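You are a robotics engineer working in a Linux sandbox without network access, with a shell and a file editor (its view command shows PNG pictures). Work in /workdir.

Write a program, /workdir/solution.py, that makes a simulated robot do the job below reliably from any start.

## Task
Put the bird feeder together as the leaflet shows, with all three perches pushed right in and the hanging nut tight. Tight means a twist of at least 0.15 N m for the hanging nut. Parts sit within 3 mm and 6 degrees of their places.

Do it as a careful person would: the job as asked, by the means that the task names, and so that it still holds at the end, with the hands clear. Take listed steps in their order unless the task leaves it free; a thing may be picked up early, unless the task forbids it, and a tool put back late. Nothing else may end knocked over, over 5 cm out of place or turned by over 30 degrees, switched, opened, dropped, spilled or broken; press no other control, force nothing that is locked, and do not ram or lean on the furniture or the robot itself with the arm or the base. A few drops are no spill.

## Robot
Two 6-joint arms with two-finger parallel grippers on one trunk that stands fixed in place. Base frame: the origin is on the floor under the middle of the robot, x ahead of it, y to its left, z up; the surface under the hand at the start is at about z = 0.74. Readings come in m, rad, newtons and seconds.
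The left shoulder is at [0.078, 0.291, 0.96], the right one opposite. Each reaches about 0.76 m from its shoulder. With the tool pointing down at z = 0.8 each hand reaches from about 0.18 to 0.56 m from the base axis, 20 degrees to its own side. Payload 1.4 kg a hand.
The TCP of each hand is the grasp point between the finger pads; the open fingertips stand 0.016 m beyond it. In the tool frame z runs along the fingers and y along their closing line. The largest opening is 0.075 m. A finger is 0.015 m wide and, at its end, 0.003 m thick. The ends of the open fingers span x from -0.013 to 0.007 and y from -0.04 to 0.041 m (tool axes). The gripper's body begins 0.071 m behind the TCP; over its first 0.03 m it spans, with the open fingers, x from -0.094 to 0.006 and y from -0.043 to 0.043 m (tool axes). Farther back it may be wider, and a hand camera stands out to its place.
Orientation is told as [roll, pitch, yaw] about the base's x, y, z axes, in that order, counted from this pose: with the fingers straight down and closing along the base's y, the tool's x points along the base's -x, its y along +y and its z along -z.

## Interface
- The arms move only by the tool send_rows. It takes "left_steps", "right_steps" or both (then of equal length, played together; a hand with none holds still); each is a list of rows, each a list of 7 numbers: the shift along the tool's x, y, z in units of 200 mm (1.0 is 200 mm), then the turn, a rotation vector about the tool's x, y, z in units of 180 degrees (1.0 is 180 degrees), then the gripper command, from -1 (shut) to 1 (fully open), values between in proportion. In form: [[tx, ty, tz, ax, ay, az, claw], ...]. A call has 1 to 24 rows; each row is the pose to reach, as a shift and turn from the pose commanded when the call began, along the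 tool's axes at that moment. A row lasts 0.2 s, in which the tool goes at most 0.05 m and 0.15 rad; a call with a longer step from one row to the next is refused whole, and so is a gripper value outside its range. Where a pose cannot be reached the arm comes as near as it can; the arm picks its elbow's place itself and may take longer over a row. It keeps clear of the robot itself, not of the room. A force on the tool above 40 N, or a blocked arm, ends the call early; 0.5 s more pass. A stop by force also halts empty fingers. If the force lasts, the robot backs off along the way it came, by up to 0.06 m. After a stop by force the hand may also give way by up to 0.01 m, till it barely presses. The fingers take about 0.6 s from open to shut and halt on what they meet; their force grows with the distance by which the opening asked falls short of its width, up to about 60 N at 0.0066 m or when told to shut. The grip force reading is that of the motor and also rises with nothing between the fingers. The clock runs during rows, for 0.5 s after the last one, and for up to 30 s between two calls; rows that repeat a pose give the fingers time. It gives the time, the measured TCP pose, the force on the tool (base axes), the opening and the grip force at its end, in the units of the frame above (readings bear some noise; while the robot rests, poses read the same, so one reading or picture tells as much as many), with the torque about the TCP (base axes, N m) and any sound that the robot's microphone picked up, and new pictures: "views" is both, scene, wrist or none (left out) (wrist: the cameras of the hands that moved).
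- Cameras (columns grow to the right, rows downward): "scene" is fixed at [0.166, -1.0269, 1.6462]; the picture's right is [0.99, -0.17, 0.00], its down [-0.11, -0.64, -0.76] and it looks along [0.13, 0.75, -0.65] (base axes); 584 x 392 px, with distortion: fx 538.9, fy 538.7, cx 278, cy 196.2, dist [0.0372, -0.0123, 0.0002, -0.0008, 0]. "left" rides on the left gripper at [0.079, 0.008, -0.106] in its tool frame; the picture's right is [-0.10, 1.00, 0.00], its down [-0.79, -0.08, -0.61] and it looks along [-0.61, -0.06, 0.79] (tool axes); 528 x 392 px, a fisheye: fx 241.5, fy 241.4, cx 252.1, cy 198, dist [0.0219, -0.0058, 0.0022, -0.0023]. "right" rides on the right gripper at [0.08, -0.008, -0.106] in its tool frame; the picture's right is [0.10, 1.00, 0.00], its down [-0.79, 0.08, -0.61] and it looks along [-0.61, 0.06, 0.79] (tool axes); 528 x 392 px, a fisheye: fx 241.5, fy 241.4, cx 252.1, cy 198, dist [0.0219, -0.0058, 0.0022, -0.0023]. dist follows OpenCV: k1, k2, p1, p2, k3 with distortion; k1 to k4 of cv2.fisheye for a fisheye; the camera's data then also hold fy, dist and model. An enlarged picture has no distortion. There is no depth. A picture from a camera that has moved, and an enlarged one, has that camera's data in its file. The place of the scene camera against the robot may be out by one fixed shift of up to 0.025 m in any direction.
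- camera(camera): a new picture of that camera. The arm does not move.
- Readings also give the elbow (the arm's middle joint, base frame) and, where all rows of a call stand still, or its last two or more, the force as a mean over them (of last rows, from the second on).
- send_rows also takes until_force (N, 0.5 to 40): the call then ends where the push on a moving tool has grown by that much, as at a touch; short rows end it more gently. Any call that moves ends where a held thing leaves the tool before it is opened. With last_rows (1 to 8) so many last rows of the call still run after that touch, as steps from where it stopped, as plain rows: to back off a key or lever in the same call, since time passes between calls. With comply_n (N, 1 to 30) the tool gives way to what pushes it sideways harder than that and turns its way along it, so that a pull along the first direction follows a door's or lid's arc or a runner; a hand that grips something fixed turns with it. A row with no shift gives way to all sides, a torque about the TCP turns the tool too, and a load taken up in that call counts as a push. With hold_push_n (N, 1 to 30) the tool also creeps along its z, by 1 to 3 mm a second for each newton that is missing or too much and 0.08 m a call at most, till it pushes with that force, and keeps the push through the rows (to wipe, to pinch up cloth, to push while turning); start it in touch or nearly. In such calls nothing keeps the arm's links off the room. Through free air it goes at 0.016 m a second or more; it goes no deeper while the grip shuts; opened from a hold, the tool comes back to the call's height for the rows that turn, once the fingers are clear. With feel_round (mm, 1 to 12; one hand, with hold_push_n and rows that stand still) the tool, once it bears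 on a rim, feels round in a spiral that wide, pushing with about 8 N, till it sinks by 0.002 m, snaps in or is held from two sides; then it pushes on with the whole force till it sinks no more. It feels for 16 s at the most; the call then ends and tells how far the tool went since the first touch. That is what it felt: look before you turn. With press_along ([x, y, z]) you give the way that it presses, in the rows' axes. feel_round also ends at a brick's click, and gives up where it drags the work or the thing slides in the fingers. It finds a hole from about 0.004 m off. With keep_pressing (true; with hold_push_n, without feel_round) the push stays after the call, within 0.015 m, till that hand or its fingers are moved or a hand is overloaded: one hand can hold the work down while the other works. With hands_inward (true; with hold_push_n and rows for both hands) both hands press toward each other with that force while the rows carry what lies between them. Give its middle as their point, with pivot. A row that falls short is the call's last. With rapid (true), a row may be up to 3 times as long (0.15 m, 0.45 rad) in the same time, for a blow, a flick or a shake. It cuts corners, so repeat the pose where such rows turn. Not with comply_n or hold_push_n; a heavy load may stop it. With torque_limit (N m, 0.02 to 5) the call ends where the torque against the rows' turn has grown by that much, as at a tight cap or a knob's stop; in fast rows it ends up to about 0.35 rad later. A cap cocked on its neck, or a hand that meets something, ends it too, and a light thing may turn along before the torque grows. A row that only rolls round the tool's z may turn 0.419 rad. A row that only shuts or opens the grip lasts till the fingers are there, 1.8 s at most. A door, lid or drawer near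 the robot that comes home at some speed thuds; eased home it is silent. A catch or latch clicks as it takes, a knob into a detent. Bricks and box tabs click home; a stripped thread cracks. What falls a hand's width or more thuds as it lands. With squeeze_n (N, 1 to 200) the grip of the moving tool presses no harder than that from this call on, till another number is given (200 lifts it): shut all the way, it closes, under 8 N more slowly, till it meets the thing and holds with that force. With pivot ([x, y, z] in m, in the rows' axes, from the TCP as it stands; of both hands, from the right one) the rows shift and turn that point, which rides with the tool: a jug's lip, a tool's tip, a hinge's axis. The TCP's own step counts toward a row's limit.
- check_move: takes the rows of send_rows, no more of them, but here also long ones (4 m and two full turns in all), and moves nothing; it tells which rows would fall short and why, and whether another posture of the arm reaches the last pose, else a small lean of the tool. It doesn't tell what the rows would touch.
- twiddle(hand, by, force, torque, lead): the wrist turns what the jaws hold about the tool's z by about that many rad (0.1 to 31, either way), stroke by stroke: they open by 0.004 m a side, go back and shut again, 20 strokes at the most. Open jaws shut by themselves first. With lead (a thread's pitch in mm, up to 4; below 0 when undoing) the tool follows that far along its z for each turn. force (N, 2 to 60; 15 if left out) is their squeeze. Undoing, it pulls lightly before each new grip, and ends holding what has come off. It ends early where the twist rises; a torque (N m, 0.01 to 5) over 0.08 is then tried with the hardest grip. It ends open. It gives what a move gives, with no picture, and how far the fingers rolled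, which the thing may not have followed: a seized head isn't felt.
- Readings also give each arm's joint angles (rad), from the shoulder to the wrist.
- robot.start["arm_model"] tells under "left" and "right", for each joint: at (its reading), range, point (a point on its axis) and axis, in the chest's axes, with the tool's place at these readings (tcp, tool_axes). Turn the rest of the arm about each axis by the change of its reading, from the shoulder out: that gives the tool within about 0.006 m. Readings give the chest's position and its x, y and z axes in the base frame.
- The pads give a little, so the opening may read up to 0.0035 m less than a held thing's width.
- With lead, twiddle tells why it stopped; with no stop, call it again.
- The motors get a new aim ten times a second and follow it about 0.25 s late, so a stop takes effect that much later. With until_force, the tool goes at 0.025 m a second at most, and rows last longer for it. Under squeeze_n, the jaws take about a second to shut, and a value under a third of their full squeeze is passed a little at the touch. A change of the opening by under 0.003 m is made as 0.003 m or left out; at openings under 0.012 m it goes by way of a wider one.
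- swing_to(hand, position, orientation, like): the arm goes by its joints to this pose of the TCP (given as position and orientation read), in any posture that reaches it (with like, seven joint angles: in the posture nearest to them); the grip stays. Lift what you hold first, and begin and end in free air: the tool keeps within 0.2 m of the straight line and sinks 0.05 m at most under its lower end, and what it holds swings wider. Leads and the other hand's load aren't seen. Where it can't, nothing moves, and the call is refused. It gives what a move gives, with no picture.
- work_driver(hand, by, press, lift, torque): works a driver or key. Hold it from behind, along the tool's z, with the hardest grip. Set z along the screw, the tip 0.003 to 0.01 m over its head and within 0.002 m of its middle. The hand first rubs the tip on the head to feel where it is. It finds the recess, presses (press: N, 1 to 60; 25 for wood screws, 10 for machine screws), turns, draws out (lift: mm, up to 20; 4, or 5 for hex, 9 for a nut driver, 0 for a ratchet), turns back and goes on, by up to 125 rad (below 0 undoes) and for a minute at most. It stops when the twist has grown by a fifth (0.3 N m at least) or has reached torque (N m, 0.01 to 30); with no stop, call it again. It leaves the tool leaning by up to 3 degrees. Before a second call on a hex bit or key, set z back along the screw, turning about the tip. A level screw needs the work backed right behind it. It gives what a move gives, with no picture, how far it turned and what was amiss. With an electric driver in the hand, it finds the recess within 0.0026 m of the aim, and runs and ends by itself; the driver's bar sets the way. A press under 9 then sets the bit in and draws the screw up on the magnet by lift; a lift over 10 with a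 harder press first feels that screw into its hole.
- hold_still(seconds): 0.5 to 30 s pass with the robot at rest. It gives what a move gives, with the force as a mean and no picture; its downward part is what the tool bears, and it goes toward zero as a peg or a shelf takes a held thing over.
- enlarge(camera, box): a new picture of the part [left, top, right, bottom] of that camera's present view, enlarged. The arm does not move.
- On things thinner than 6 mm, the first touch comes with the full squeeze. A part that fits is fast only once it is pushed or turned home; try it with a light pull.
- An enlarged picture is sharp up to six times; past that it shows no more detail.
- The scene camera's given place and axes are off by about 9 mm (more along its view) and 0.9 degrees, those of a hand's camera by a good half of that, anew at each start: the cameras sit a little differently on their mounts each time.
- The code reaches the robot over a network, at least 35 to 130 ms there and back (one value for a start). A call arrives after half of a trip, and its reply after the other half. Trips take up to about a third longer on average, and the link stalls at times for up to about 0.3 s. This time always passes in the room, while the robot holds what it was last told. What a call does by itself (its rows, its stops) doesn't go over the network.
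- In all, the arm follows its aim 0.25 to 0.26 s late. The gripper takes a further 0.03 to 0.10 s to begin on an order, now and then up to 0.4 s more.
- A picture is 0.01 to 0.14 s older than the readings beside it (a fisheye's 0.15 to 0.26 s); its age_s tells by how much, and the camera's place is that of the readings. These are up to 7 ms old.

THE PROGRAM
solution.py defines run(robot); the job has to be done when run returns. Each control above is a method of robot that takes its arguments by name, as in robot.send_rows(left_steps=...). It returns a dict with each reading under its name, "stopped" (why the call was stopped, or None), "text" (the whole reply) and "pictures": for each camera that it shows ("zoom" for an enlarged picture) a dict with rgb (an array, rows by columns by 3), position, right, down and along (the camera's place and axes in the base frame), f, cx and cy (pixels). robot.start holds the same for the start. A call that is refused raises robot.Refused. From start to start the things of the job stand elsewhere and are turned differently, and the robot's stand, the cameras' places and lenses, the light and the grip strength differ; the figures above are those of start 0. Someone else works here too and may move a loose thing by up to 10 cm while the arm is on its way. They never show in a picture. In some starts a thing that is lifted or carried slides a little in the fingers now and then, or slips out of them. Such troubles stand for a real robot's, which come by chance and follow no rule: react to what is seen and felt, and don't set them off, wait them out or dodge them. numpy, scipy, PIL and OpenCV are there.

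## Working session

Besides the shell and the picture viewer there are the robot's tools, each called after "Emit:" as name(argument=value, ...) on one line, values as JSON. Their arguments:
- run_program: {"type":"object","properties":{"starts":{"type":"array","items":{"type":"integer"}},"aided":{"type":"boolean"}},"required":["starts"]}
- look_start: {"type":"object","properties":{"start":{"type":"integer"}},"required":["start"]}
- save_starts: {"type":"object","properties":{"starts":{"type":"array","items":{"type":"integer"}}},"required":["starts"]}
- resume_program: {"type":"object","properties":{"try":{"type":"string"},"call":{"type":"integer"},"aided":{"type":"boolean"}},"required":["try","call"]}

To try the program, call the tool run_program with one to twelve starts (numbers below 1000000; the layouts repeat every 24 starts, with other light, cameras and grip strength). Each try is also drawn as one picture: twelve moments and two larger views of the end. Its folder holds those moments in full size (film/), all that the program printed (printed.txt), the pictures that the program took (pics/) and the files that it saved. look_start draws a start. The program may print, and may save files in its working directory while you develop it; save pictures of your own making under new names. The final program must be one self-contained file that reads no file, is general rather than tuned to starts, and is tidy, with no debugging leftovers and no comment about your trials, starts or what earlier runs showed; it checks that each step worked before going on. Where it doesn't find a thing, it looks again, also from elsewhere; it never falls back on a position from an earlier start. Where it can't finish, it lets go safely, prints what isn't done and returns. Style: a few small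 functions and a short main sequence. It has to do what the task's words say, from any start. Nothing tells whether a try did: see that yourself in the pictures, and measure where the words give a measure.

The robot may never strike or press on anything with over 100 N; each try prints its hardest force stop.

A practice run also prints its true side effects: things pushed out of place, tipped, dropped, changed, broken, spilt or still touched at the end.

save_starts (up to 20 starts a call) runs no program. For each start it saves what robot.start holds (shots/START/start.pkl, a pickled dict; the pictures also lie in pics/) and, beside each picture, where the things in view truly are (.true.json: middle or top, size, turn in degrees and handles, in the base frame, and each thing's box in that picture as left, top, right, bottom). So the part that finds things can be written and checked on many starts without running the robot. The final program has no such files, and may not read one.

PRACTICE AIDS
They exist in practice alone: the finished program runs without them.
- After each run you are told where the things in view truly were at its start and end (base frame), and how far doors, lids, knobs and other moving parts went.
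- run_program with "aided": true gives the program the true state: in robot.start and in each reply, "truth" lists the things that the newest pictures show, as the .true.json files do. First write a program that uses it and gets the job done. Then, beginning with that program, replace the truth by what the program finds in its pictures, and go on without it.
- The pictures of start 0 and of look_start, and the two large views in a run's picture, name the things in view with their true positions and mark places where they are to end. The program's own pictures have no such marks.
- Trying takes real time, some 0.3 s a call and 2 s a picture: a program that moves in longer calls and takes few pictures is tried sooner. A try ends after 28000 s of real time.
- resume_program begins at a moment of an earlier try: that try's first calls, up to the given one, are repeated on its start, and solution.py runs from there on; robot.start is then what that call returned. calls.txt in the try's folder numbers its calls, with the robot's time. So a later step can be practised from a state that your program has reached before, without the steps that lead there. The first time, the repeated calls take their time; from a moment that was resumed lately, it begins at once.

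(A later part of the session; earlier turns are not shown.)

```bash
cd /workdir; cat src/g_perch.py src/h_job.py
```

```text
# ---------------------------------------------------------------- fitting parts

HOME, MOUTH = 30 * MM, 48 * MM                     # how far out a tenon's tip is when home, and a socket's mouth

# Heights over the board at which a part meets its fit, is let go, and sits.
HEIGHTS = {kind: array(heights) * MM for kind, heights in {
    CONE: (182, 52, 13.5), COLLAR: (26, 13.5, 13.5), TUBE: (72.5, 63.5, 63.5), ROOF: (168, 139.5, 139.5),
    NUT: (182, 178, 178)}.items()}
NUT_SEAT, PITCH = 172.3 * MM, 1 * MM
EYE_GRIP = Grip(tip_grips(25, (0, -10), pi / 2), spin(Z, angles(24)), 5.1, 40, 35)


def doubt_across(part, base):
    """How unsure the part's place against its base is, across its own axis."""
    rows = (both(part.pose).T @ part.seen_from(base))[:2]
    return np.sqrt(np.linalg.eigvalsh(rows @ part.belief.cov @ rows.T).max())


def tenon_shows(arm, perch):
    """Whether the tenon of a held perch is not hidden by a green socket."""
    allow_slide(perch, 1)
    look(arm, perch)
    picture, pose = photograph(arm, perch), inv(arm.camera.pose) @ perch.pose
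    side = np.arctan2(*inv(pose)[1::-1, 3]) + np.linspace(-0.6, 0.6, 5)
    points = apply(pose, array([(4.1 * np.cos(a), 4.1 * np.sin(a), z) for a in side for z in range(2, 10)]) * MM)
    for solids, at in [(PERCH.solids, perch.pose), *arm.solids()]:
        points = points[first_hit(solids, inv(arm.camera.pose) @ at, np.zeros(3), points) > 1]
    return len(points) > 4 and np.median(sample(features(picture.rgb), picture.pixels(points[None]))[0, :, 1]) < 0.25


def enter(track, meet, depth, marks):
    """Brings a held part onto or into its base at this height, and so much deeper. It looks at the part and at
    these marks, with the other hand too if need be; where the part bears on a rim or goes past its socket,
    it backs off and tries again."""
    arm, part, eyes = track.arm, track.part, [track.arm]
    for attempt in range(5):
        track.settle(meet + 0.007, 1.5 * MM)
        allow_slide(part, 1)
        seen = []
        for eye in eyes:
            look(eye, part)
            seen += [look(eye, mark) for mark in marks]
        if attempt in (1, 3) or attempt == 0 and (doubt_across(part, track.base) > 0.6 * MM or not any(seen)):
            arm.other.grip(0)
            point = apply(track.base.pose @ track.frame, Z * (meet + 0.007))
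            if watch_across(arm.other, point, part.pose[:3, 2], 0.6 if part.kind is PERCH else 0.1):
                eyes = [arm, arm.other]
                arm.other.allow_play()
                seen += [look(arm.other, mark) for mark in marks]
                look(arm.other, part)
        if False in seen and not any(seen):
            raise Trouble("cannot see the feeder")
        track.settle(meet + 0.003, 0.7 * MM)
        if track.sink(meet - depth) or track.wiggle(meet - depth) or track.probe(meet + 0.003, meet - depth):
            if part.kind is not PERCH or not tenon_shows(arm, part):
                return
            arm.glide(shift(part.pose[:3, 2], meet + 0.007 - track.height) @ arm.pose, 0.25)
            allow_slide(part, 3)
            arm.allow_play()
        arm.bench.dish.loosen(spread(1, 1, 0, 0, 0, 1))
    raise Trouble("the %s does not go in" % part.kind.name)


def confirm(arm, part, marks):
    """Looks at a part on the feeder, from elsewhere too if need be; tells whether it is where it is believed.
    A perch is looked at from its side."""
    axis = part.pose[:3, 2] * (part.kind is PERCH)
    for steep in (0.7, 0.4) if axis.any() else (None, 0.7, 0.3):
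        if steep is None or watch(arm, part.middle, lambda joints, ways, distances: -3 * (
                abs(ways @ axis) + abs(ways[:, 2] - steep) + abs(distances - 0.22)) - 0.2 * norm(joints - arm.joints)):
            if [look(arm, thing) for thing in marks + [part]][-1]:
                return True
    return False


def check_seat(arm, part, marks, limits):
    """Makes sure that a part is within these limits of its seat, where it is believed, and gives how far off it is.
    One that was felt to go home need not show there, if it shows nowhere else."""
    base, seat, felt = part.parent, part.local, part.known
    part.known = True
    if not confirm(arm, part, marks):
        part.lose()
        if not sweep(arm.bench, [part]):
            if not felt:
                raise Trouble("cannot find the " + part.kind.name)
            print("not sure: the %s was felt to go home, but does not show there" % part.kind.name)
            part.place(base, seat, spread(1, 1, 1, 2, 2, 5))
        part.attach(base)
    off = inv(seat) @ part.local
    twisted = part.kind is COLLAR and abs(wrap(turned(Z, X, off[:3, 0]), COLLAR.period)) > 7 * DEG
    askew = twisted or off[2, 2] < np.cos(9 * DEG)
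    part.known, part.strayed = True, bool(askew or (abs(off[:3, 3]) > limits).any())
    if part.strayed:
        part.attach(None)
        raise Trouble("the %s is not in its place" % part.kind.name)
    part.seated = part.kind not in (PERCH, NUT)
    return off[:3, 3]


def plan_perch(bench, perch, detour):
    taken = [other.local[:3, 2] for other in bench.perches if other.parent is bench.collar]
    way = shift(Z, array([MOUTH + 0.012, HOME]))
    return best((*plan_carry(bench, perch, bench.collar.pose @ socket @ way, detour), socket)
                for socket in SOCKETS if all(axis @ socket[:3, 2] < 0.5 for axis in taken))


def fit_perch(bench, perch):
    collar = bench.collar
    if perch.parent is not collar:
        arm, hold, socket = prepare(bench, perch, lambda detour: plan_perch(bench, perch, detour))
        pick(arm, perch, hold)
        track = Track(arm, perch, collar, socket, [MOUTH + 0.012, HOME])
        watch_near(arm, collar.middle + 0.02 * Z, track.tool(MOUTH))
        if not any([look(arm, part) for part in (collar, bench.dish)]):
            raise Trouble("cannot see the feeder")
        arm.travel(track.tool(MOUTH + 0.017))
        with suppress(Slip):
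            enter(track, MOUTH, MOUTH - HOME - 0.004, [collar, bench.dish])
            arm.glide(track.tool(HOME), 0.25, 0 * Z)
            arm.press(-4 * perch.pose[:3, 2])
        let_go(arm, perch, collar)
        if is_home(arm, perch, socket):
            return
    push_home(bench, perch)


def is_home(arm, perch, socket):
    """Measures whether a perch that has just been pushed is right in."""
    bench = arm.bench
    perch.place(bench.collar, socket @ shift(Z, HOME), spread(0.4, 0.4, 3, 3, 3, 0.1), socket @ shift(Z, MOUTH - 0.004))
    bench.dish.loosen(spread(1.5, 1.5, 0, 0, 0, 1))
    return check_seat(arm, perch, [bench.collar], array([4, 4, 15]) * MM)[2] < 2 * MM


def beyond(perch, gap):
    return frame(apply(perch.pose, Z * (74 * MM + gap)))


def plan_push(bench, perch):
    """The mark, the arm, and the tool's pose against the fingertips, for pushing on the end of a perch."""
    inward = -perch.pose[:3, 2]
    tools = hand_poses(0 * Z, angles(18), np.arange(-0.9, 0.7, 0.25), (-0.5, 0, 0.5)) @ shift(Z, -0.01)
    tools = tools[(tools[:, :3, 2] @ inward > -0.3) & (tools[:, :3, 0] @ inward > -0.4)]
    ways = array([beyond(perch, 0.02), beyond(perch, 0)]) @ tools[:, None]
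    marks = [arm.rate(ways, [0], perch) for arm in bench.arms]
    return best((row.max(), arm, tools[row.argmax()]) for row, arm in zip(marks, bench.arms))


def push_home(bench, perch):
    """Pushes on the end of a perch with shut fingertips; the perches fit loosely, and work their way out in time."""
    mark, arm, tool = plan_push(bench, perch)
    arm.grip(0)
    if mark > 0:
        arm.travel(beyond(perch, 0.02) @ tool)
        perch.loosen(spread(0, 0, 2, 0, 0, 0), perch.local)
        if not any([look(arm, part) for part in (bench.dish, perch)]):
            raise Trouble("cannot see the feeder")
        arm.settle(beyond(perch, 0.013) @ tool, 2 * MM)
        arm.glide(shift(Z, MM) @ beyond(perch, -1.5 * MM) @ tool, 0.15)
        arm.press(-2.5 * perch.pose[:3, 2])
        arm.glide(beyond(perch, 0.02) @ tool)
    if not is_home(arm, perch, max(SOCKETS, key=lambda socket: socket[:3, 2] @ perch.local[:3, 2])):
        raise Trouble("a perch does not go right in")


def plan_stack(bench, part, detour):
    return plan_carry(bench, part, bench.dish.pose @ shift(Z, np.linspace(OVER, HEIGHTS[part.kind][1], 3)), detour)


def plan_turning(bench):
    """The mark, the arm, and the tool's pose against the nut at the start of half a turn clockwise."""
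    way = bench.dish.pose @ shift(Z, HEIGHTS[NUT][2]) @ spin(Z, -np.linspace(0, pi, 7))
    rated = [(rate_ways(arm, bench.nut, way, EYE_GRIP.poses, EYE_GRIP), arm) for arm in bench.arms]
    return best((marks.max(), arm, chain(EYE_GRIP.turns, EYE_GRIP.poses)[marks.argmax()]) for marks, arm in rated)


def last_steps(bench):
    """How well the nut can be put on and turned, and the perches be pushed, where the feeder stands."""
    mark = min(1, 2 * plan_turning(bench)[0])
    for perch in bench.perches:
        mark = mark and min(mark, 3 * plan_push(bench, perch)[0])
    return mark and min(mark, 8 * plan_stack(bench, bench.nut, 0.2)[0])


def stack(bench, part):
    dish, (_, stop, seat) = bench.dish, HEIGHTS[part.kind]
    if part.rides_on(dish):
        return
    arm, hold = prepare(bench, part, lambda detour: plan_stack(bench, part, detour),
                        lambda: last_steps(bench) if part is bench.roof else 1)
    if part is bench.collar:
        find_lugs(arm)
    pick(arm, part, hold)
    base = bench.collar if part is bench.tube else dish
    track = Track(arm, part, base, shift(Z, -FLOOR * (base is not dish)), np.linspace(OVER, stop, 3))
    marks = [other for other in (bench.collar, bench.roof, dish) if other.rides_on(dish)]
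    watch_near(arm, bench.rod.pose[:3, 3] - 0.06 * Z, track.tool(OVER))
    if not any([look(arm, other) for other in marks + [bench.rod]]):
        raise Trouble("cannot see the feeder")
    arm.travel(track.tool(OVER + 0.006))
    try:
        with suppress(Slip):
            lower(track, marks)
    except Trouble:
        arm.glide(track.tool(OVER + 0.006))
        raise
    let_go(arm, part, base)
    turn = turned(Z, X, part.local[:3, 0]) if part is bench.nut else turned(Z, X, track.frame[:3, 0])
    part.place(base, frame(track.frame[:3, 3] + Z * seat, Z * turn), spread(0.6, 0.6, 2, 1.5, 1.5, 3))
    check_seat(arm, part, marks[-1:], 4.5 * MM)


def lower(track, marks):
    """Brings a held part from over the rod down to where it is let go."""
    arm, part, (meet, stop, _) = track.arm, track.part, HEIGHTS[track.part.kind]
    if meet < 0.1:
        allow_slide(part, 1)
        look(arm, part)
        arm.glide(track.tool(meet + 0.025))
    enter(track, meet, min(meet - stop, 0.012), marks + [arm.bench.rod] * int(meet > 0.1))
    if stop < meet - 0.013:
        park(arm.other)
        arm.glide(track.tool(stop + 0.008), 0.3)
        if not track.sink(stop):
            raise Trouble("the %s does not go down" % part.kind.name)


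def follow_feeder(arm):
    """Finds by the perches how far the feeder has been turned clockwise, short of a third of a turn."""
    dish, before, picture = arm.bench.dish, arm.bench.dish.local, photograph(arm)
    dish.loosen(spread(1, 1, 0, 0, 0, 3))
    for perch in arm.bench.perches:
        perch.loosen(spread(0, 0, 0.7, 0, 0, 0))
    for dish.local in before @ spin(Z, -angles(30)[:10]):
        if any(measure(arm, perch, picture) for perch in arm.bench.perches):
            return turned(Z, dish.local[:3, 0], before[:3, 0])
    dish.local = before
    return 0.0


class Strokes:
    """Half turns of the nut by its eye. The hand's turn counts clockwise from its first pose against the nut."""

    def __init__(self, bench):
        self.dish, self.roof, self.nut = bench.dish, bench.roof, bench.nut
        mark, self.arm, self.first = plan_turning(bench)
        if mark == 0:
            raise Cramped("cannot reach the nut's eye")

    def tool(self, turn):
        return self.dish.pose @ shift(Z, self.nut.local[2, 3]) @ spin(Z, -turn) @ self.first

    def reached(self, pose):
        return turned(Z, pose[:3, 1], self.tool(pi / 2)[:3, 1]) + pi / 2

    def swing(self, turn, **options):
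        poses = self.tool(np.linspace(self.reached(self.arm.pose), turn, 40))
        return self.arm.follow(self.arm.joints_for(poses), **options)

    def begin(self):
        """Brings the open fingers round the eye."""
        arm = self.arm
        arm.grip(EYE_GRIP.gap)
        arm.travel(arm.pose_at(arm.way_out(self.tool(np.linspace(0, pi, 7)))[-1]))
        if not [look(arm, part) for part in (self.nut, self.roof)][-1]:
            raise Trouble("cannot see the feeder")
        arm.follow(arm.way_out([self.tool(self.reached(arm.pose))])[::-1], 0.3)

    def stroke(self, longest, push):
        """Turns the nut, pressing it down; tells whether the wrist felt it tight or the heavy feeder turned along."""
        arm, nut = self.arm, self.nut
        start = (turned(Z, nut.local[:3, 0], self.first[:3, 1]) + 0.3) % pi - 0.3
        self.swing(start)
        look(arm, self.roof)
        arm.settle(self.tool(start), 1.2 * MM)
        arm.grip(0, EYE_GRIP.squeeze)
        if not EYE_GRIP.holds(arm):
            raise Trouble("missed the nut's eye")
        stopped = self.swing(min(pi, start + longest), push=-push * Z, torque_limit=0.3)
        end = self.reached(arm.pose)
        arm.grip(EYE_GRIP.gap)
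        dragged = follow_feeder(arm)
        self.first = spin(Z, dragged) @ self.first
        height = max(nut.local[2, 3] - PITCH * (end - start) / 2 / pi, NUT_SEAT)
        nut.place(self.dish, frame(Z * height, Z * (turned(Z, X, self.first[:3, 1]) - end)),
                  spread(0.2, 0.2, 1, 0.2, 0.2, 5))
        return stopped or dragged > 20 * DEG

    def finish(self):
        way = self.arm.way_out(self.tool(np.linspace(0, pi, 7)))
        self.swing(self.reached(self.arm.pose_at(way[0])))
        self.arm.follow(way, 0.3)


def tighten(bench, nut):
    """Turns the nut until it seems tight, and bears that out with a short stroke that presses down harder."""
    strokes = Strokes(bench)
    strokes.begin()
    tight = any(strokes.stroke(2 * pi, 4) and strokes.stroke(0.7, 10) for _ in range(18))
    strokes.finish()
    confirm(strokes.arm, nut, [bench.roof])
    if not tight or nut.local[2, 3] > NUT_SEAT + 2.5 * MM:
        raise Trouble("the nut does not get tight")


# ---------------------------------------------------------------- the job

def free_hands(bench):
    """Puts back what a hand still holds, and takes both hands away."""
    for arm in sorted(bench.arms, key=lambda arm: len(arm.held)):
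        for part in [part for part in arm.held if part.parent is arm]:
            goals = free_places(bench, part, any_spots(bench))[:40] if part.picked_at is None else part.picked_at
            set_down(arm, part, goals)
        if arm.clearance(arm.joints[None])[0] < 0.005:
            arm.grip(min(arm.gap + 0.02, OPEN))
            with suppress(Trouble):
                arm.withdraw()
        park(arm)
    park(*bench.arms)


def lower_and_open(bench):
    """The last resort: brings what a hand holds straight down until it touches, and lets go of it."""
    for arm in bench.arms:
        if arm.held:
            drop = min(apply(part.pose, part.kind.skin)[:, 2].min() for part in arm.held) - BOARD
            path = arm.line(shift(Z, -drop) @ arm.pose)
            arm.follow(path[np.isfinite(path).all(1)], 0.3, until_force=6)
            let_go(arm, next(part for part in arm.held if part.parent is arm), None)


def do_step(bench, step, part):
    if any(arm.held for arm in bench.arms):
        take_stock(bench, [bench.dish])
    free_hands(bench)
    take_stock(bench, bench.parts)
    for fallen in bench.parts * 3:
        if is_amiss(bench, fallen):
            pick_up_fallen(bench, fallen)
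    step(bench, part)


def attempt(action, bench, *details):
    """Tries an action several times, by and by asking for an easier layout, and where it was cramped
    with less room to spare; tells whether it worked."""
    bench.slack, bench.left.shunned, bench.right.shunned = 0.0, [], []
    for bench.good in [0.15] * 4 + [0.25] * 3 + [0.35] * 3:
        try:
            action(bench, *details)
            return True
        except Trouble as why:
            print("trouble:", why)
            bench.slack = min(bench.slack + 1.5 * MM * isinstance(why, Cramped), 3 * MM)
            for arm in bench.arms:
                arm.shunned += [] if isinstance(why, Slip) else [arm.joints]
    return False


def steps(bench):
    """The leaflet's steps; at the end the perches are pushed home once more."""
    perches = [(fit_perch, perch) for perch in bench.perches]
    return [(stack, bench.cone), (stack, bench.collar), *perches, (stack, bench.tube), (stack, bench.roof),
            (stack, bench.nut), (tighten, bench.nut), *perches]


def run(robot):
    bench = Bench(robot)
    ready = attempt(survey, bench) and attempt(find_parts, bench)
    to_do = steps(bench)
    while ready and to_do and attempt(do_step, bench, *to_do[0]):
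        to_do.pop(0)
    if not attempt(free_hands, bench):
        attempt(lower_and_open, bench)
    for step, part in to_do:
        print("not done: %s (%s)" % (step.__name__.replace("_", " "), part.kind.name))
```

```bash
cd /workdir; cat src/e_look.py
```

```text
# ---------------------------------------------------------------- finding the parts

def least_agreement(arm, part):
    """The share of its edges that a picture has to bear out. The collar's round body alone agrees at any turn,
    and a perch in the hand fits falsely where it shows against the wooden table."""
    strict = part.kind is COLLAR and not part.parent and not part.strayed or part.kind is PERCH and part.parent is arm
    return 0.72 if strict else 0.55


def margin(arm, part):
    """How far from its believed place a part may show to this camera."""
    jacobian = part.seen_from(arm.camera)[:3]
    return 0.006 + 2.5 * np.sqrt(np.linalg.eigvalsh(jacobian @ arm.belief.cov @ jacobian.T).max())


def photograph(arm, part=None):
    """A picture from the hand's camera, enlarged on where the part may be; None if that is out of view."""
    if part is None:
        data = arm.bench.robot.camera(camera=arm.side)["pictures"][arm.side]
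    else:
        points = apply(inv(arm.camera.pose) @ part.pose, part.kind.skin)
        usable = arm.lens.shows(points) & (unit(points)[:, 2] > 0.55)
        if usable.mean() < 0.4:
            return None
        pixels = arm.lens.pixels(points[usable])
        border = (margin(arm, part) / norm(points[usable]) * arm.lens.focal[0])[:, None]
        low, high = (pixels - border).min(0), (pixels + border).max(0)
        half = np.clip((high - low).max() / 2, 44, 150)
        middle = np.clip((low + high) / 2, half, arm.lens.size - half - 1)
        corners = np.r_[middle - half, middle + half].astype(int).tolist()
        data = arm.bench.robot.enlarge(camera=arm.side, box=corners)["pictures"]["zoom"]
    picture = Picture(data)
    arm.read(picture.read_pose @ inv(arm.mount))
    return picture


def blockers(arm, part=None):
    """The solids that may hide the part from this camera, with their poses in the camera's frame."""
    found = [solid for hand in arm.bench.arms if part is not hand.tips for solid in hand.solids()]
    found.append(([Hull(box(*arm.bench.PLATFORM.T / MM))], SAME))
    eye, whole = arm.camera.pose[:3, 3], part.parent if part in (arm.bench.rod, arm.bench.lugs) else part
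    for other in arm.bench.parts:
        if other.known and other is not whole and not other.kind.clear:
            if part is None or norm(np.cross(other.middle - eye, unit(part.middle - eye))) < (
                    other.kind.radius + 1.5 * part.kind.radius):
                found.append((other.kind.solids, other.pose))
    return [(solids, inv(arm.camera.pose) @ pose) for solids, pose in found]


def turnings(pose, kind):
    """Stacks of the poses that come from turning this one about the vertical."""
    middle, period = apply(pose, kind.middle), kind.period if abs(pose[2, 2]) > 0.98 else 2 * pi
    turns = frame(middle, np.outer(np.arange(-18, 18) * period / 36, Z)) @ frame(-middle) @ pose
    return np.split(turns, 2) if period else [turns[:1]]


def measure(arm, part, picture, turning=()):
    """Finds the part in the picture near where it is believed, or in any turn of some poses, and updates the belief.
    Tells whether it is there, or gives None if too little of it can show."""
    camera, kind, hiding = arm.camera.pose, part.kind, blockers(arm, part)
    crop = Crop(picture, kind, inv(camera) @ part.pose, margin(arm, part))

    def expected():
        rows, sight = both(camera).T @ part.seen_from(arm.camera), apply(inv(camera), part.middle)
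        to_origin = lever((inv(camera) @ part.pose)[:3, 3] - sight)
        noise = to_origin @ np.diag(np.repeat([0.12 * MM, 0.15 * MM / kind.radius], 3) ** 2) @ to_origin.T
        noise[:3, :3] += np.outer(sight, sight) * 0.004 ** 2
        return rows, rows @ arm.belief.cov @ rows.T + noise

    def trial(start):
        part.local = start
        prior, (jacobian, doubt) = inv(camera) @ part.pose, expected()
        _, pose, left_open = scan(crop, kind, prior[None], doubt, hiding)
        pose, information, agreement = fit(crop, kind, sift(crop, kind, pose, left_open, hiding), prior, doubt, hiding)
        return agreement, start, jacobian, doubt, twist_between(prior, pose), information

    before = part.local
    starts = [before @ inv(part.pose) @ stack[scan(crop, kind, inv(camera) @ stack, expected()[1], hiding)[0]]
              for pose in turning for stack in turnings(pose, kind)]
    agreement, start, jacobian, doubt, twist, information = best(map(trial, starts or [before]))
    surprise, moved = twist @ solve(doubt, twist), both(camera) @ twist * [1, 1, 0, 0, 0, 0]
    if agreement > least_agreement(arm, part) and 12 < surprise < 25 and not part.parent:
        part.loosen(np.outer(moved, moved))        # the part was moved; the arm is not to blame
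        agreement, start, jacobian, doubt, twist, information = trial(start)
    seen = bool(agreement > least_agreement(arm, part) and twist @ solve(doubt, twist) < 25)
    part.local = start if seen else before
    if seen:
        arm.belief.update(jacobian, doubt, twist, information)
    return seen if information.any() else None


def look(arm, part):
    """Measures a part in a new picture. If it isn't as believed, allows that the arm is a little off,
    and the part too unless it is seated."""
    picture = photograph(arm, part)
    seen = picture and measure(arm, part, picture)
    if seen is False and part in arm.bench.parts:
        before = arm.belief.cov.copy()
        doubt = spread(4, 4, 4, 6, 6, 6) if part.parent else spread(12, 12, 0, 0, 0, 8 * bool(part.kind.period))
        part.loosen(doubt * (not part.seated))
        arm.allow_play()
        turning = [] if part.parent or part.kind is DISH else [part.pose]
        seen = measure(arm, part, photograph(arm, part) or picture, turning)
        if not seen:
            arm.belief.cov = before
    return seen


def likely_places(arm, part, picture):
    """The two places at which the picture best shows a part's colour: on the arm's half of the board, or,
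    for a part that has strayed, also beside the board, in the dish, and below where it was last."""
    bench, kind = arm.bench, part.kind
    height = 0.015 if kind is DISH else apply(kind.rest, kind.middle)[2]
    hiding = [(solids, pose) for solids, pose in blockers(arm) if not part.strayed or solids is not DISH.solids]
    colour, outside = from_above(picture, arm.camera.pose, height, hiding, bench.board), bench.outside(GRID)
    spots = colour_spots(colour, bench.board, kind, part.strayed | (outside > -0.015))
    ignored = [other for other in bench.parts if other.rides_on(part) or not other.known] + bench.cradles
    if part.strayed:
        spots *= np.clip(0.8 - 5 * outside, 0, 1)
        spots += 0.3 * np.exp(-(norm(GRID - part.middle[:2]) / 0.04) ** 2)
        ignored.append(bench.dish)
    else:
        spots[(outside > 0.05) | (GRID[..., 1] * arm.outward < -0.01 - kind.radius)] = 0
    spots[bench.distance(np.dstack([GRID, np.full(spots.shape, BOARD + 0.015)]), ignored, False) < 0.006] = 0
    for _ in range(2):
        if spots.max() > 0.12:
            yield (place := GRID.reshape(-1, 2)[spots.argmax()])
            spots[norm(GRID - place) < max(0.03, 0.7 * kind.radius)] = 0


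def try_place(arm, part, place):
    """Tells whether a part shows near this place: at rest on the board, astride its edge, or anyhow if it strayed."""
    bench, kind = arm.bench, part.kind
    part.rest(*place, spot_of(part.pose, kind)[2], 4 + 0.12 * kind.radius / MM)
    poses = [part.pose]
    if part.strayed:
        ground = bench.ground(place) + FLOOR * (norm(place - bench.dish.middle[:2]) < 0.06)
        poses = [frame((*place, ground)) @ kind.lying(tilt) for tilt in kind.falls]
        part.place(None, poses[0], spread(10, 10, 5, 7, 7, 10))
    if kind.rest is SAME and abs(bench.outside(place)) < 0.02 + 0.3 * kind.radius:
        poses.append(frame((*place, TABLE)) @ kind.lying(0.75 * (BOARD - TABLE) / kind.bulk[0][1]))
        part.loosen(spread(3, 3, 1.5, 3, 3, 0))
    aim_along(arm, part)
    close = photograph(arm, part)
    seen = bool(close and measure(arm, part, close, poses))
    part.strayed |= seen and len(poses) > 1 and bench.outside(part.middle) > -0.012
    return seen


def has_twin(bench, part):
    """Whether a like part is believed at the same place, so that one thing has been taken for both."""
    return any(norm(other.middle - part.middle) < (0.011 if part.strayed or other.strayed else 0.02)
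               for other in bench.parts if other.known and other.kind is part.kind and other is not part)


def examine(bench, part):
    """Makes out from close by how a part that has strayed lies; tells whether a look from another side bears it out."""
    arm, sides = nearest(bench, part), []
    park(arm.other)
    for _ in range(3):
        watch_over(arm, part.middle, sides)
        if sides and look(arm, part):
            return True
        if not try_place(arm, part, part.middle[:2]):
            break
        sides.append(unit(arm.camera.pose[:3, 3] - part.middle))
    return False


def search(arm, wanted):
    """Looks from where the hand is for those of these parts whose place isn't known."""
    picture = photograph(arm)
    for part in [part for part in wanted if not part.known]:
        last_seen, start = (part.parent, part.local), arm.joints
        for place in list(likely_places(arm, part, picture)):
            seen = try_place(arm, part, place) and (not part.strayed or examine(arm.bench, part))
            part.known = seen and not has_twin(arm.bench, part)
            if part.known:
                break
            part.parent, part.local = last_seen
        if norm(arm.joints - start) > 0.01:
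            picture = photograph(arm)


def aim_along(arm, part):
    """Notes that a part's place was read off this camera's picture, so that it shares the camera's errors."""
    change = np.eye(len(arm.belief.cov))
    carried = (lever(part.pose[:3, 3] - arm.camera.pose[:3, 3]) @ arm.camera.jacobian())[:3]
    sight = part.pose[:3, 3] - arm.camera.pose[:3, 3]
    change[part.errors][:2] += (carried - np.outer(sight / sight[2], carried[2]))[:2]
    arm.belief.cov = change @ arm.belief.cov @ change.T


def hand_poses(at, yaws, tilts, rolls=0.0):
    """Poses of the tool at a point; with a positive tilt the camera rises over that point."""
    return chain(frame(at), spin(Z, yaws), FINGERS_DOWN, spin(Y, tilts), spin(X, rolls))


def lookouts(arm):
    """Poses of the tool from which its camera overlooks the board; the arm parks at the first."""
    return [hand_poses((x, arm.outward * y, z), arm.outward * yaw, tilt)[0] for x, y, z, yaw, tilt in (
        (0.3, 0.33, 1.0, 0, -0.05), (0.38, 0.22, 1.04, -0.4, -0.35), (0.45, 0.33, 1.0, 0, -0.3),
        (0.3, 0.12, 1.0, -0.5, -0.05))]


def park(*arms):
    """Takes arms to their side, as far as the way is free; twice, as one may first be in the other's way."""
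    for arm in arms * len(arms):
        home = lookouts(arm)[0]
        if abs(arm.joints - arm.joints_for(home)).max() > 0.15:
            arm.try_travel(home)


def watch(arm, point, prefer, distances=(0.19, 0.25, 0.32)):
    """Brings the camera to see a point past the fingers, from the free place that gets the best mark for its joint
    angles, the way to the camera and its distance. Tells whether there was such a place."""
    if any(part.kind is ROOF for part in arm.held):
        sights = unit(array([(-0.04, 0, 1)]))
    else:
        sights = unit(array([(-0.25, 0, 1), (-0.7, 0.65, 0.75), (-0.7, -0.65, 0.75)]))[:3 if arm.gap < 0.02 else 1]
    aimed = frame(-arm.mount[:3, 3] - np.multiply.outer(distances, sights))
    poses = chain(hand_poses(point, angles(18), np.arange(-1.3, 0.61, 0.19), np.arange(-0.9, 1, 0.3)), aimed)
    joints, eyes = arm.joints_for(poses), (poses @ arm.mount)[:, :3, 3] - point
    leeway = arm.leeway(joints)
    marks = np.where(leeway > 0.1, prefer(np.nan_to_num(joints), unit(eyes), norm(eyes)) + np.minimum(leeway, 0.3), -99)
    ranked = np.argsort(-marks)[:min((marks > -99).sum(), 1500)]
    sight_lines = point + eyes[ranked, None] * np.linspace(0.2, 0.9, 8)[:, None]
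    room = arm.bench.distance(sight_lines, arm.held + arm.other.held, arm.bench.calibrated)
    open_view = (np.minimum(room, arm.other.distance(sight_lines)) / norm(sight_lines - point)).min(1, initial=0.25)
    marks = marks[ranked] + 5 * open_view
    ranked = ranked[np.argsort(-marks)[:(open_view > 0).sum()]]
    for batch in np.array_split(ranked, 10):
        free = batch[arm.clearance(joints[batch]) > 0.022] if len(batch) else []
        if len(free) and arm.try_travel(poses[free[0]]):
            return True
    return False


def watch_across(arm, point, axis, steep):
    """Brings the camera to see a point from close by, across this axis, and about this steeply from above."""
    return watch(arm, point, lambda joints, ways, distances: -abs(ways @ axis) - 0.5 * abs(ways[:, 2] - steep)
                 - 4 * distances - 0.05 * norm(joints - arm.joints))


def watch_near(arm, point, pose):
    """Brings the camera to see a point from a posture close to that for this pose, so that their errors are alike."""
    near = arm.joints_for(pose)
    return watch(arm, point, lambda joints, ways, distances: -norm(joints - near) - 2 * distances)


def watch_over(arm, point, sides=()):
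    """Brings the camera to see a point from half above, and not from these sides."""
    def prefer(joints, ways, distances):
        alike = (ways @ np.reshape(sides, (-1, 3)).T).max(1, initial=0.75)
        return -3 * abs(ways[:, 2] - 0.75) - 3 * abs(distances - 0.25) - 0.3 * norm(joints - arm.joints) - 6 * alike

    return watch(arm, point, prefer)


def nearest(bench, part):
    return min(bench.arms, key=lambda arm: norm(arm.linkage.points[0] - part.middle))


def sweep(bench, wanted):
    """Searches for these parts over where they were lost, from where the hands are, and from the lookouts;
    tells whether all were found."""
    for part in wanted:
        if part.strayed and not part.known and watch_over(arm := nearest(bench, part), part.middle):
            search(arm, [part])
    views = [(arm, None) for arm in bench.arms] + [(arm, pose) for arm in bench.arms for pose in lookouts(arm)[::-1]]
    for arm, pose in views:
        if all(part.known for part in wanted):
            break
        if pose is not None:
            park(arm.other)
            arm.try_travel(pose)
        search(arm, wanted)
    return all(part.known for part in wanted)


def take_stock(bench, parts):
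    """Looks whether those of these parts that are loose are still where they were, and finds those that aren't."""
    for part in parts:
        if part.known and part.parent is None:
            arm = min(bench.arms, key=lambda arm: norm(arm.pose[:3, 3] - part.middle))
            riders = [rider for rider in (bench.roof, bench.collar) if rider.parent is part]
            others = [(arm.other, part)] + [(arm, rider) for rider in riders]
            if look(arm, part) is False and not any(look(*pair) for pair in others) or has_twin(bench, part):
                part.lose()
    if not sweep(bench, parts):
        missing = [part for part in parts if not part.known]
        for part in missing:
            part.lose()
        raise Trouble("cannot find the " + missing[0].kind.name)


def calibrate(arm):
    """Looks at the dish from postures far apart, which shows the errors of the arm's joints and camera.
    Gives for each look the arm, its joint angles, and the dish's pose in the camera's frame."""
    dish, visited, sightings = arm.bench.dish, [arm.joints], []

    def novelty(joints, ways, distances):
        return cdist(joints, visited).min(1) - 0.25 * norm(joints - arm.joints) - 3 * distances - 9 * (ways[:, 2] < 0.6)

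    for _ in range(6):
        if watch(arm, dish.pose[:3, 3] + 0.02 * Z, novelty, (0.3, 0.34, 0.38)):
            visited.append(arm.joints)
            if seen := look(arm, dish):
                sightings.append((arm, arm.joints, inv(arm.camera.pose) @ dish.pose))
            elif seen is False:
                take_stock(arm.bench, [dish])
    return sightings


def has_moved(dish, arm, joints, sighting):
    """Whether the dish no longer shows as it did from this posture."""
    park(arm.other)
    arm.travel(arm.pose_at(joints))
    dish.loosen(spread(10, 10, 0, 0, 0, 0))
    seen = look(arm, dish)
    return not seen or norm((arm.pose_at(joints) @ arm.camera.local @ sighting - dish.pose)[:2, 3]) > 6 * MM


def outline_board(bench, greys):
    """Puts the board where these maps from above are grey, with other colours round it."""
    size = (BOARD_SIZE / 0.0025).astype(int)
    kernel = np.pad(np.ones(size), 12, constant_values=-2)
    score = cv2.filter2D(np.sign(np.sum(greys, 0)).astype(np.float32), -1, kernel, borderType=cv2.BORDER_CONSTANT)
    bench.board = GRID.reshape(-1, 2)[score.argmax()] + np.outer((-0.5, 0.5), BOARD_SIZE)


def survey(bench):
    """Learns the errors of both arms, by a dish that has to stand still meanwhile, and finds the board."""
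    for arm in bench.arms:
        for pose in lookouts(arm)[:2] * (arm.claw == 1):
            arm.travel(pose)
            if look(arm, arm.tips):
                break
        arm.grip(0)
    take_stock(bench, [bench.dish])
    bench.dish.loosen(spread(10, 10, 0, 0, 0, 0))
    greys, sightings = [], []
    for arm in bench.arms:
        park(arm.other)
        sightings += calibrate(arm)
        for pose in lookouts(arm)[1::-1]:
            arm.travel(pose)
            colour = from_above(photograph(arm), arm.camera.pose, 0, blockers(arm), bench.board)
            greys.append(np.where(norm(colour) < 0.25, 1.5, -1.0 * (colour[..., 0] < 9)))
    if not sightings or has_moved(bench.dish, *sightings[0]):
        for arm in bench.arms:
            arm.forget()
        raise Trouble("the dish was moved during the survey")
    outline_board(bench, greys)
    park(*bench.arms)


def find_parts(bench):
    """Finds all parts, and notes the cradles in which the perches lie."""
    take_stock(bench, bench.parts)
    bench.calibrated = True
    bench.perches.sort(key=lambda perch: norm(perch.middle - bench.dish.middle))
    for perch, cradles in zip(bench.perches, bench.cradles):
        cradles.place(perch, SAME, spread(0.1, 0.1, 0.1, 0.1, 0.1, 0.1))
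        cradles.attach(None)
```

```bash
cd /workdir; cat src/f_handle.py
```

```text
# ---------------------------------------------------------------- handling

ROUND = spin(Z, angles(18))
FEEDER_WEIGHT = 10                                 # in newtons; the loose parts weigh next to nothing
OVER = ROD_TOP + 7 * MM                            # the height over the board at which a part clears the rod


class Grip:
    """Ways to hold a part: poses of the tool in its frame, turns that leave it the same, width, squeeze,
    how much wider the fingers open, poses that are second best, and poses for a part that has fallen over."""

    def __init__(self, poses, turns, width, squeeze, slack=22, makeshift=(), righting=()):
        self.poses, self.worth = array([*poses, *makeshift]), np.repeat([1, 0.4], [len(poses), len(makeshift)])
        self.righting = array([*poses, *righting])
        self.turns, self.width, self.squeeze = turns, width * MM, squeeze
        self.gap = min((width + slack) * MM, OPEN)

    def holds(self, arm):
        return arm.claw == -1 and abs(arm.gap - self.width + 0.001) < 0.004


def tip_grips(heights, tilts, yaws=0.0, across=SAME):
    """Poses of the tool that hold with the ends of the fingers at these heights of a part's axis."""
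    return chain(shift(Z, array(heights) * MM), across, hand_poses(0 * Z, yaws, array(tilts) * DEG), shift(Z, -0.01))


def side_grips(heights, tilts):
    """Tip grips in which the hand leans toward the part's x, with its camera on top or below."""
    return np.vstack([tip_grips(heights, tilts), tip_grips(heights, -array(tilts), pi)])


GRIPS = {
    DISH: Grip(tip_grips((160, 177), (-30, -15, 0), angles(18)), SAME[None], 6, 60),
    CONE: Grip(np.vstack([tip_grips(9.5, (12, 16, 20)), tip_grips(11, (-10, -25))]), ROUND, 38, 35,
               righting=[*side_grips((6, 10), (30, 40, 50, 65, 75, 85, 95, 110, 135)), *tip_grips(12, (25, 40, 50))]),
    COLLAR: Grip(tip_grips(46, (-30, 12, 16, 20), angles(18)[:6]), THIRDS, 56, 55,
                 righting=side_grips((30, 46), (45, 60, 75, 90, 135))),
    PERCH: Grip(tip_grips(49.5, (-25, -15, -5, 5, 12), pi, inv(LYING)), spin(Z, angles(36)), 12, 60, 8,
                np.vstack([tip_grips(49.5, (-10, 0), 0, inv(LYING)),
                           tip_grips(49.5, (-10, 0, 12, 24), pi, inv(LYING))]) @ shift(Z, -0.004)),
    TUBE: Grip(tip_grips((55, 70), (-55, -40, -25, -10)), ROUND, 54.6, 20, righting=side_grips(55, (45, 60, 75))),
    ROOF: Grip(tip_grips(26, (-45, -30, -15, 0, 12)), ROUND, 25.2, 45),
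    NUT: Grip(tip_grips(6, (-130, -110, -95, -80, -70, 70, 90, 110, 130)), ROUND, 26, 45, 18,
              righting=side_grips(6, (25, 40))),
}


def rate_ways(arm, part, way, holds, grip=None):
    """The marks for bringing a part along a way, for each turn and hold."""
    grip = grip or GRIPS[part.kind]
    return arm.rate(way @ (grip.turns[:, None] @ holds)[:, :, None], [grip.gap, grip.width], part)


def approach(tools, length):
    """These poses of the tool, drawn back as steeply as the pads allow."""
    across = tools[..., :3, 1]
    return frame(unit(Z - across * across[..., 2:]) * length) @ tools


def to_lift(bench, part, least=0.045):
    """How far a part has to be lifted, to be off the rod if it is on it."""
    on_rod = part is not bench.dish and norm((part.middle - bench.dish.middle)[:2]) < 0.02
    return max(least, (BOARD + OVER + 0.004 - part.pose[2, 3]) * on_rod)


def rate_grasps(arm, part, holds):
    """The marks for taking a part where it is, for each turn and hold."""
    grip = GRIPS[part.kind]
    tools = part.pose @ grip.turns[:, None] @ holds
    lifts = np.linspace(to_lift(arm.bench, part), 0, int(to_lift(arm.bench, part) / 0.06) + 2)
    return arm.rate(np.stack([approach(tools, lift) for lift in lifts], 2), [grip.gap, grip.width], part)


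def from_over(pose):
    return shift(Z, array([0.045, 0])) @ pose


def plan_carry(bench, part, way, detour=0.0):
    """The mark, arm and hold for picking a part up and bringing it along a way. A hold that can only be taken
    after the part has been moved counts with the share `detour`."""
    plans, holds = [], GRIPS[part.kind].poses
    ends = [rate_ways(arm, part, way, holds).max(0) * GRIPS[part.kind].worth for arm in bench.arms]
    for arm, marks in zip(bench.arms, array(ends)):
        if marks.any():
            marks[marks > 0] *= rate_grasps(arm, part, holds[marks > 0]).max(0)
        plans.append((marks.max(), arm, holds[marks.argmax()]))
    if detour * np.max(ends) > best(plans)[0]:
        lifted = max(rate_grasps(arm, part, holds).max() for arm in bench.arms)
        plans.append((detour * np.max(ends) * lifted ** 0.3, None, None))
    return best(plans)


def open_for(arm, part, joints):
    """Opens the fingers round a part, a little wider than they need if there is room in this posture."""
    gaps = np.minimum(GRIPS[part.kind].gap + array([0, 0.005, 0.01]), OPEN)
    arm.grip(max(gaps, key=lambda gap: gap + min(3 * (arm.clearance(joints[None], [gap], part)[0] - 0.002), 0)))


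def grasp(arm, part, hold):
    """Shuts the hand on a part."""
    grip, marks = GRIPS[part.kind], rate_grasps(arm, part, hold[None])
    if not marks.any():
        raise Cramped("the %s arm cannot reach the %s" % (arm.side, part.kind.name))
    hold, planned = grip.turns[marks.argmax()] @ hold, part.pose
    open_for(arm, part, arm.joints_for(part.pose @ hold))
    arm.travel(approach(part.pose @ hold, 0.045))
    for length in (0.02, 0):
        if not look(arm, part) or abs(twist_between(planned, part.pose)[5]) > 20 * DEG:
            raise Trouble("the %s is not as it was" % part.kind.name)
        arm.settle(approach(part.pose @ hold, length), 1.3 * MM + 0.1 * length)
    arm.grip(0, grip.squeeze)
    if not grip.holds(arm):
        raise Trouble("missed the " + part.kind.name)
    part.picked_at, arm.gripped = None if part.strayed else part.pose, arm.gap
    part.place(arm, inv(hold), spread(0.1, 0.4, 0.1, 1, 0.1, 1))
    allow_slide(part, 2)


def allow_slide(part, size):
    """Allows that a held part has slid by some millimetres, and as many degrees, between the pads."""
    part.loosen(spread(*size * array([1, 0.1, 1, 0.3, 1.3, 0.3])), shift(Z, 0.01))
    part.loosen(spread(0, 0, 0, 0, 0, 1.3 * size * bool(part.kind.period)), part.local)


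def pick(arm, part, hold, lift=0.045):
    grasp(arm, part, hold)
    arm.bear(FEEDER_WEIGHT * (part.kind is DISH))
    arm.settle(shift(Z, to_lift(arm.bench, part, lift)) @ arm.pose, 3 * MM)
    if not look(arm, part):
        raise Trouble("lost the " + part.kind.name)


class Track:
    """A straight way of a held part along the z of a frame fixed on another part; stations are heights on it."""

    def __init__(self, arm, part, base, frames, stations):
        self.arm, self.part, self.base, grip = arm, part, base, GRIPS[part.kind]
        ways = base.pose @ chain(frames, grip.turns)[:, None] @ shift(Z, array(stations))
        marks = arm.rate(ways @ inv(part.local), [grip.gap, grip.width], part, 4 * MM)
        if marks.max() == 0:
            raise Cramped("the %s arm cannot bring the %s there" % (arm.side, part.kind.name))
        self.frame = chain(frames, grip.turns)[marks.argmax()]
        self.up = (base.pose @ self.frame)[2, :3] * [1, 1, 0]
        self.aside = shift(self.up, 0.8 * MM)      # a level part dips as it starts to move

    def tool(self, height, sway=SAME):
        return self.base.pose @ self.frame @ shift(Z, height) @ self.aside @ sway @ inv(self.part.local)

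    @property
    def height(self):
        return (inv(self.base.pose @ self.frame) @ self.part.pose)[2, 3]

    def settle(self, height, within):
        self.arm.settle(self.tool(height), within, self.part.local[:3, 3], self.part.pose[:3, 2])

    def sink(self, stop):
        """Goes down in short steps as long as the part follows; tells whether it got there."""
        for k, height in enumerate(np.r_[np.arange(self.height - 0.006, stop, -0.006), stop - 0.002, stop - 0.003]):
            self.arm.glide(self.tool(height), 0.25, -min(k, 1) * self.part.pose[:3, 2])
            if self.height < stop + 0.001 or self.height > height + 0.0045:
                break
        return self.height < stop + 0.002

    def wiggle(self, stop):
        """Presses lightly while it leads the part round in a spiral, and turns a keyed one to and fro;
        tells whether the part then goes down."""
        t = np.linspace(0, 1, 100)
        spiral = 2.5 * MM * np.sin(pi * t ** 1.5) * np.exp(8j * pi * t)
        turns = np.sin(6 * pi * t) * 3.5 * DEG * (self.part.kind is COLLAR)
        poses = self.tool(self.height, frame(np.c_[spiral.real, spiral.imag, 0 * t], np.outer(turns, Z)))
        self.arm.follow(self.arm.joints_for(poses), 0.25, -3.5 * self.part.pose[:3, 2], rows=28)
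        return self.sink(stop)

    def probe(self, start, stop):
        """Tries again from this height, a little aside or turned; tells whether the part went down anywhere."""
        first, ring = self.aside, np.arctan2(self.up[1], self.up[0]) + array([0, 1, -1, 2, -2, 3]) * pi / 3
        asides = frame(2.7 * MM * np.c_[np.cos(ring), np.sin(ring), 0 * ring])
        for aside in spin(Z, array([2.5, -2.5, 5, -5]) * DEG) if self.part.kind is COLLAR else asides:
            self.arm.glide(self.tool(start), 0.25, 0 * Z)
            self.aside = first @ aside
            self.settle(start, MM)
            if self.sink(stop):
                return True
        self.aside = first
        return False


def let_go(arm, part, parent):
    arm.bear(0)
    part.attach(parent)
    open_for(arm, part, arm.joints)
    arm.withdraw()


def look_over(arm, parts):
    """Looks at parts that stand together, from half above; tells whether the first was seen."""
    watch_over(arm, parts[0].middle * [1, 1, 0] + Z * (BOARD + 0.04))
    return [look(arm, part) for part in parts][0]


def find_lugs(arm):
    """Looks closely at the lugs, which alone show how the dish is turned."""
    dish, lugs = arm.bench.dish, arm.bench.lugs
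    if look_over(arm, [dish]) and (picture := photograph(arm, lugs)):
        dish.loosen(spread(0, 0, 0, 0, 0, 3))
        measure(arm, lugs, picture, [lugs.pose])
        dish.local, lugs.local = lugs.pose, SAME


def set_down(arm, part, goals):
    """Sets a held part down at the easiest of these poses."""
    grip = GRIPS[part.kind]
    goals = chain(goals, grip.turns)
    marks = arm.rate(from_over(goals[:, None]) @ inv(part.local), [grip.gap, grip.width], part, 4 * MM)
    goal = goals[marks.argmax()]
    arm.travel(shift(Z, 0.02) @ goal @ inv(part.local))
    allow_slide(part, 2)
    look(arm, part)
    arm.settle(shift(Z, 0.009) @ goal @ inv(part.local), 2 * MM)
    arm.glide(shift(Z, -0.002) @ goal @ inv(part.local), 0.15)
    let_go(arm, part, None)
    part.rest_again(5)
    part.strayed = False
    if not look_over(arm, [other for other in (arm.bench.collar,) if other.parent is part] + [part]):
        part.lose()
        take_stock(arm.bench, [part])


def any_spots(bench):
    return bench.dice.uniform([bench.board[0, 0], -0.35, -pi], [bench.board[1, 0], 0.35, pi], (900, 3))


def spots_near(bench, spot):
    return bench.dice.normal(spot, [0.02, 0.02, 0.25], (25, 3))


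def free_places(bench, part, spots, tilt=None):
    """The poses for those spots (x, y, yaw) at which a part, with all that rides on it, would stand free on the board:
    at rest, or at this tilt."""
    rest = part.kind.lying(np.arccos(part.kind.rest[2, 2]) if tilt is None else tilt)
    load = [other for other in bench.parts if other.known and other.rides_on(part)]
    skin = apply(rest @ inv(part.pose), np.vstack([apply(other.pose, other.kind.skin) for other in load]))
    skin = np.vstack([skin * [share, share, 1] for share in (0.3, 0.65, 1)])
    on_board = (abs(spots[:, :2] - bench.board.mean(0)) < BOARD_SIZE / 2 - 0.6 * part.kind.bulk[0][1] - 0.015).all(1)
    poses = frame(spots[on_board] * [1, 1, 0] + Z * BOARD, spots[on_board] * Z)
    standing = apply(poses, skin[skin[:, 2] < 0.09])
    room = np.minimum(bench.distance(standing, load, room=False), bench.distance(standing + 0.03 * Z, load))
    return poses[room.min(1, initial=1) > 0.012] @ rest


def arrange(bench, part, mark):
    """Moves a part to the place on the board that gets the best mark, unless its mark is good already."""
    here, spots, top, chosen = part.local, any_spots(bench), 1.5 * mark(), None
    for _ in range(3 * int(top < 1.5 * bench.good)):
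        for goal in free_places(bench, part, spots)[:120]:
            part.local = goal
            worth = mark()
            part.local = here
            if worth > top:
                ease, arm, hold = plan_carry(bench, part, from_over(goal))
                if worth * ease ** 0.3 > top:
                    top, chosen = worth * ease ** 0.3, (arm, hold, goal)
        spots = spots_near(bench, spot_of(chosen[2], part.kind)) if chosen else any_spots(bench)
    if chosen:
        arm, hold, goal = chosen
        pick(arm, part, hold, 0.02)
        set_down(arm, part, goal)
        park(arm)


def make_room(bench, part, holds):
    """Moves away what keeps both hands from taking a part by one of these holds."""
    def mark():
        return max(rate_grasps(arm, part, holds).max() for arm in bench.arms)

    for other in sorted(bench.parts, key=lambda other: norm((other.middle - part.middle)[:2])):
        if other is part or other.parent or other is bench.dish and bench.roof.rides_on(other) or mark() > 0:
            continue
        here, other.local = other.local, shift(Z, -1) @ other.local
        helps = mark() > 0
        other.local = here
        if helps:
            arrange(bench, other, mark)


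def is_amiss(bench, part):
    """Whether a part has fallen over, or into the dish."""
    tilt = np.arccos(np.clip(part.pose[2, 2], -1, 1)) - np.arccos(part.kind.rest[2, 2])
    in_dish = norm((part.middle - bench.dish.middle)[:2]) < 0.08
    return part.strayed and not part.parent and (abs(tilt) > 10 * DEG or in_dish)


def pick_up_fallen(bench, part):
    """Sets a part that is amiss back on the board: at rest, or leaning so little that it rights itself,
    or else at least in a better place to do so."""
    kind, holds, plans = part.kind, GRIPS[part.kind].righting, []
    make_room(bench, part, holds)
    takes = [rate_grasps(arm, part, holds).max(0) for arm in bench.arms]
    leans = [lean * DEG for lean in (20, 35, 50) if kind.rest is SAME and lean < 25 + 30 * (kind in (CONE, ROOF))]
    for rank, tilt in enumerate([None, *leans, *(fall for fall in kind.falls if kind.rest is SAME and abs(fall) > 1)]):
        for goal in free_places(bench, part, any_spots(bench), tilt)[:40]:
            for arm, take in zip(bench.arms, takes):
                if take.any():
                    marks = rate_ways(arm, part, from_over(goal), holds[take > 0]).max(0) * take[take > 0]
                    worth = marks.max() * 0.4 ** rank / (1 + 3 * norm(goal[:2, 3] - part.middle[:2]))
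                    plans.append((worth, arm, holds[take > 0][marks.argmax()], goal))
    if not any(plan[0] for plan in plans):
        raise Cramped("cannot pick up the fallen " + kind.name)
    _, arm, hold, goal = best(plans)
    pick(arm, part, hold)
    set_down(arm, part, goal)
    park(arm)


def prepare(bench, part, plan, outlook=lambda: 1):
    """Moves the feeder, while its rod is free, and then the part, if that makes for a better plan; gives the plan."""
    make_room(bench, part, GRIPS[part.kind].poses)
    if not bench.roof.rides_on(bench.dish):
        arrange(bench, bench.dish, lambda: (ahead := outlook()) and ahead * plan(0.15)[0])
    arrange(bench, part, lambda: plan(0)[0])
    mark, *how = plan(0)
    if mark == 0 or outlook() == 0:
        raise Cramped("there is no room or reach for the " + part.kind.name)
    return how
```

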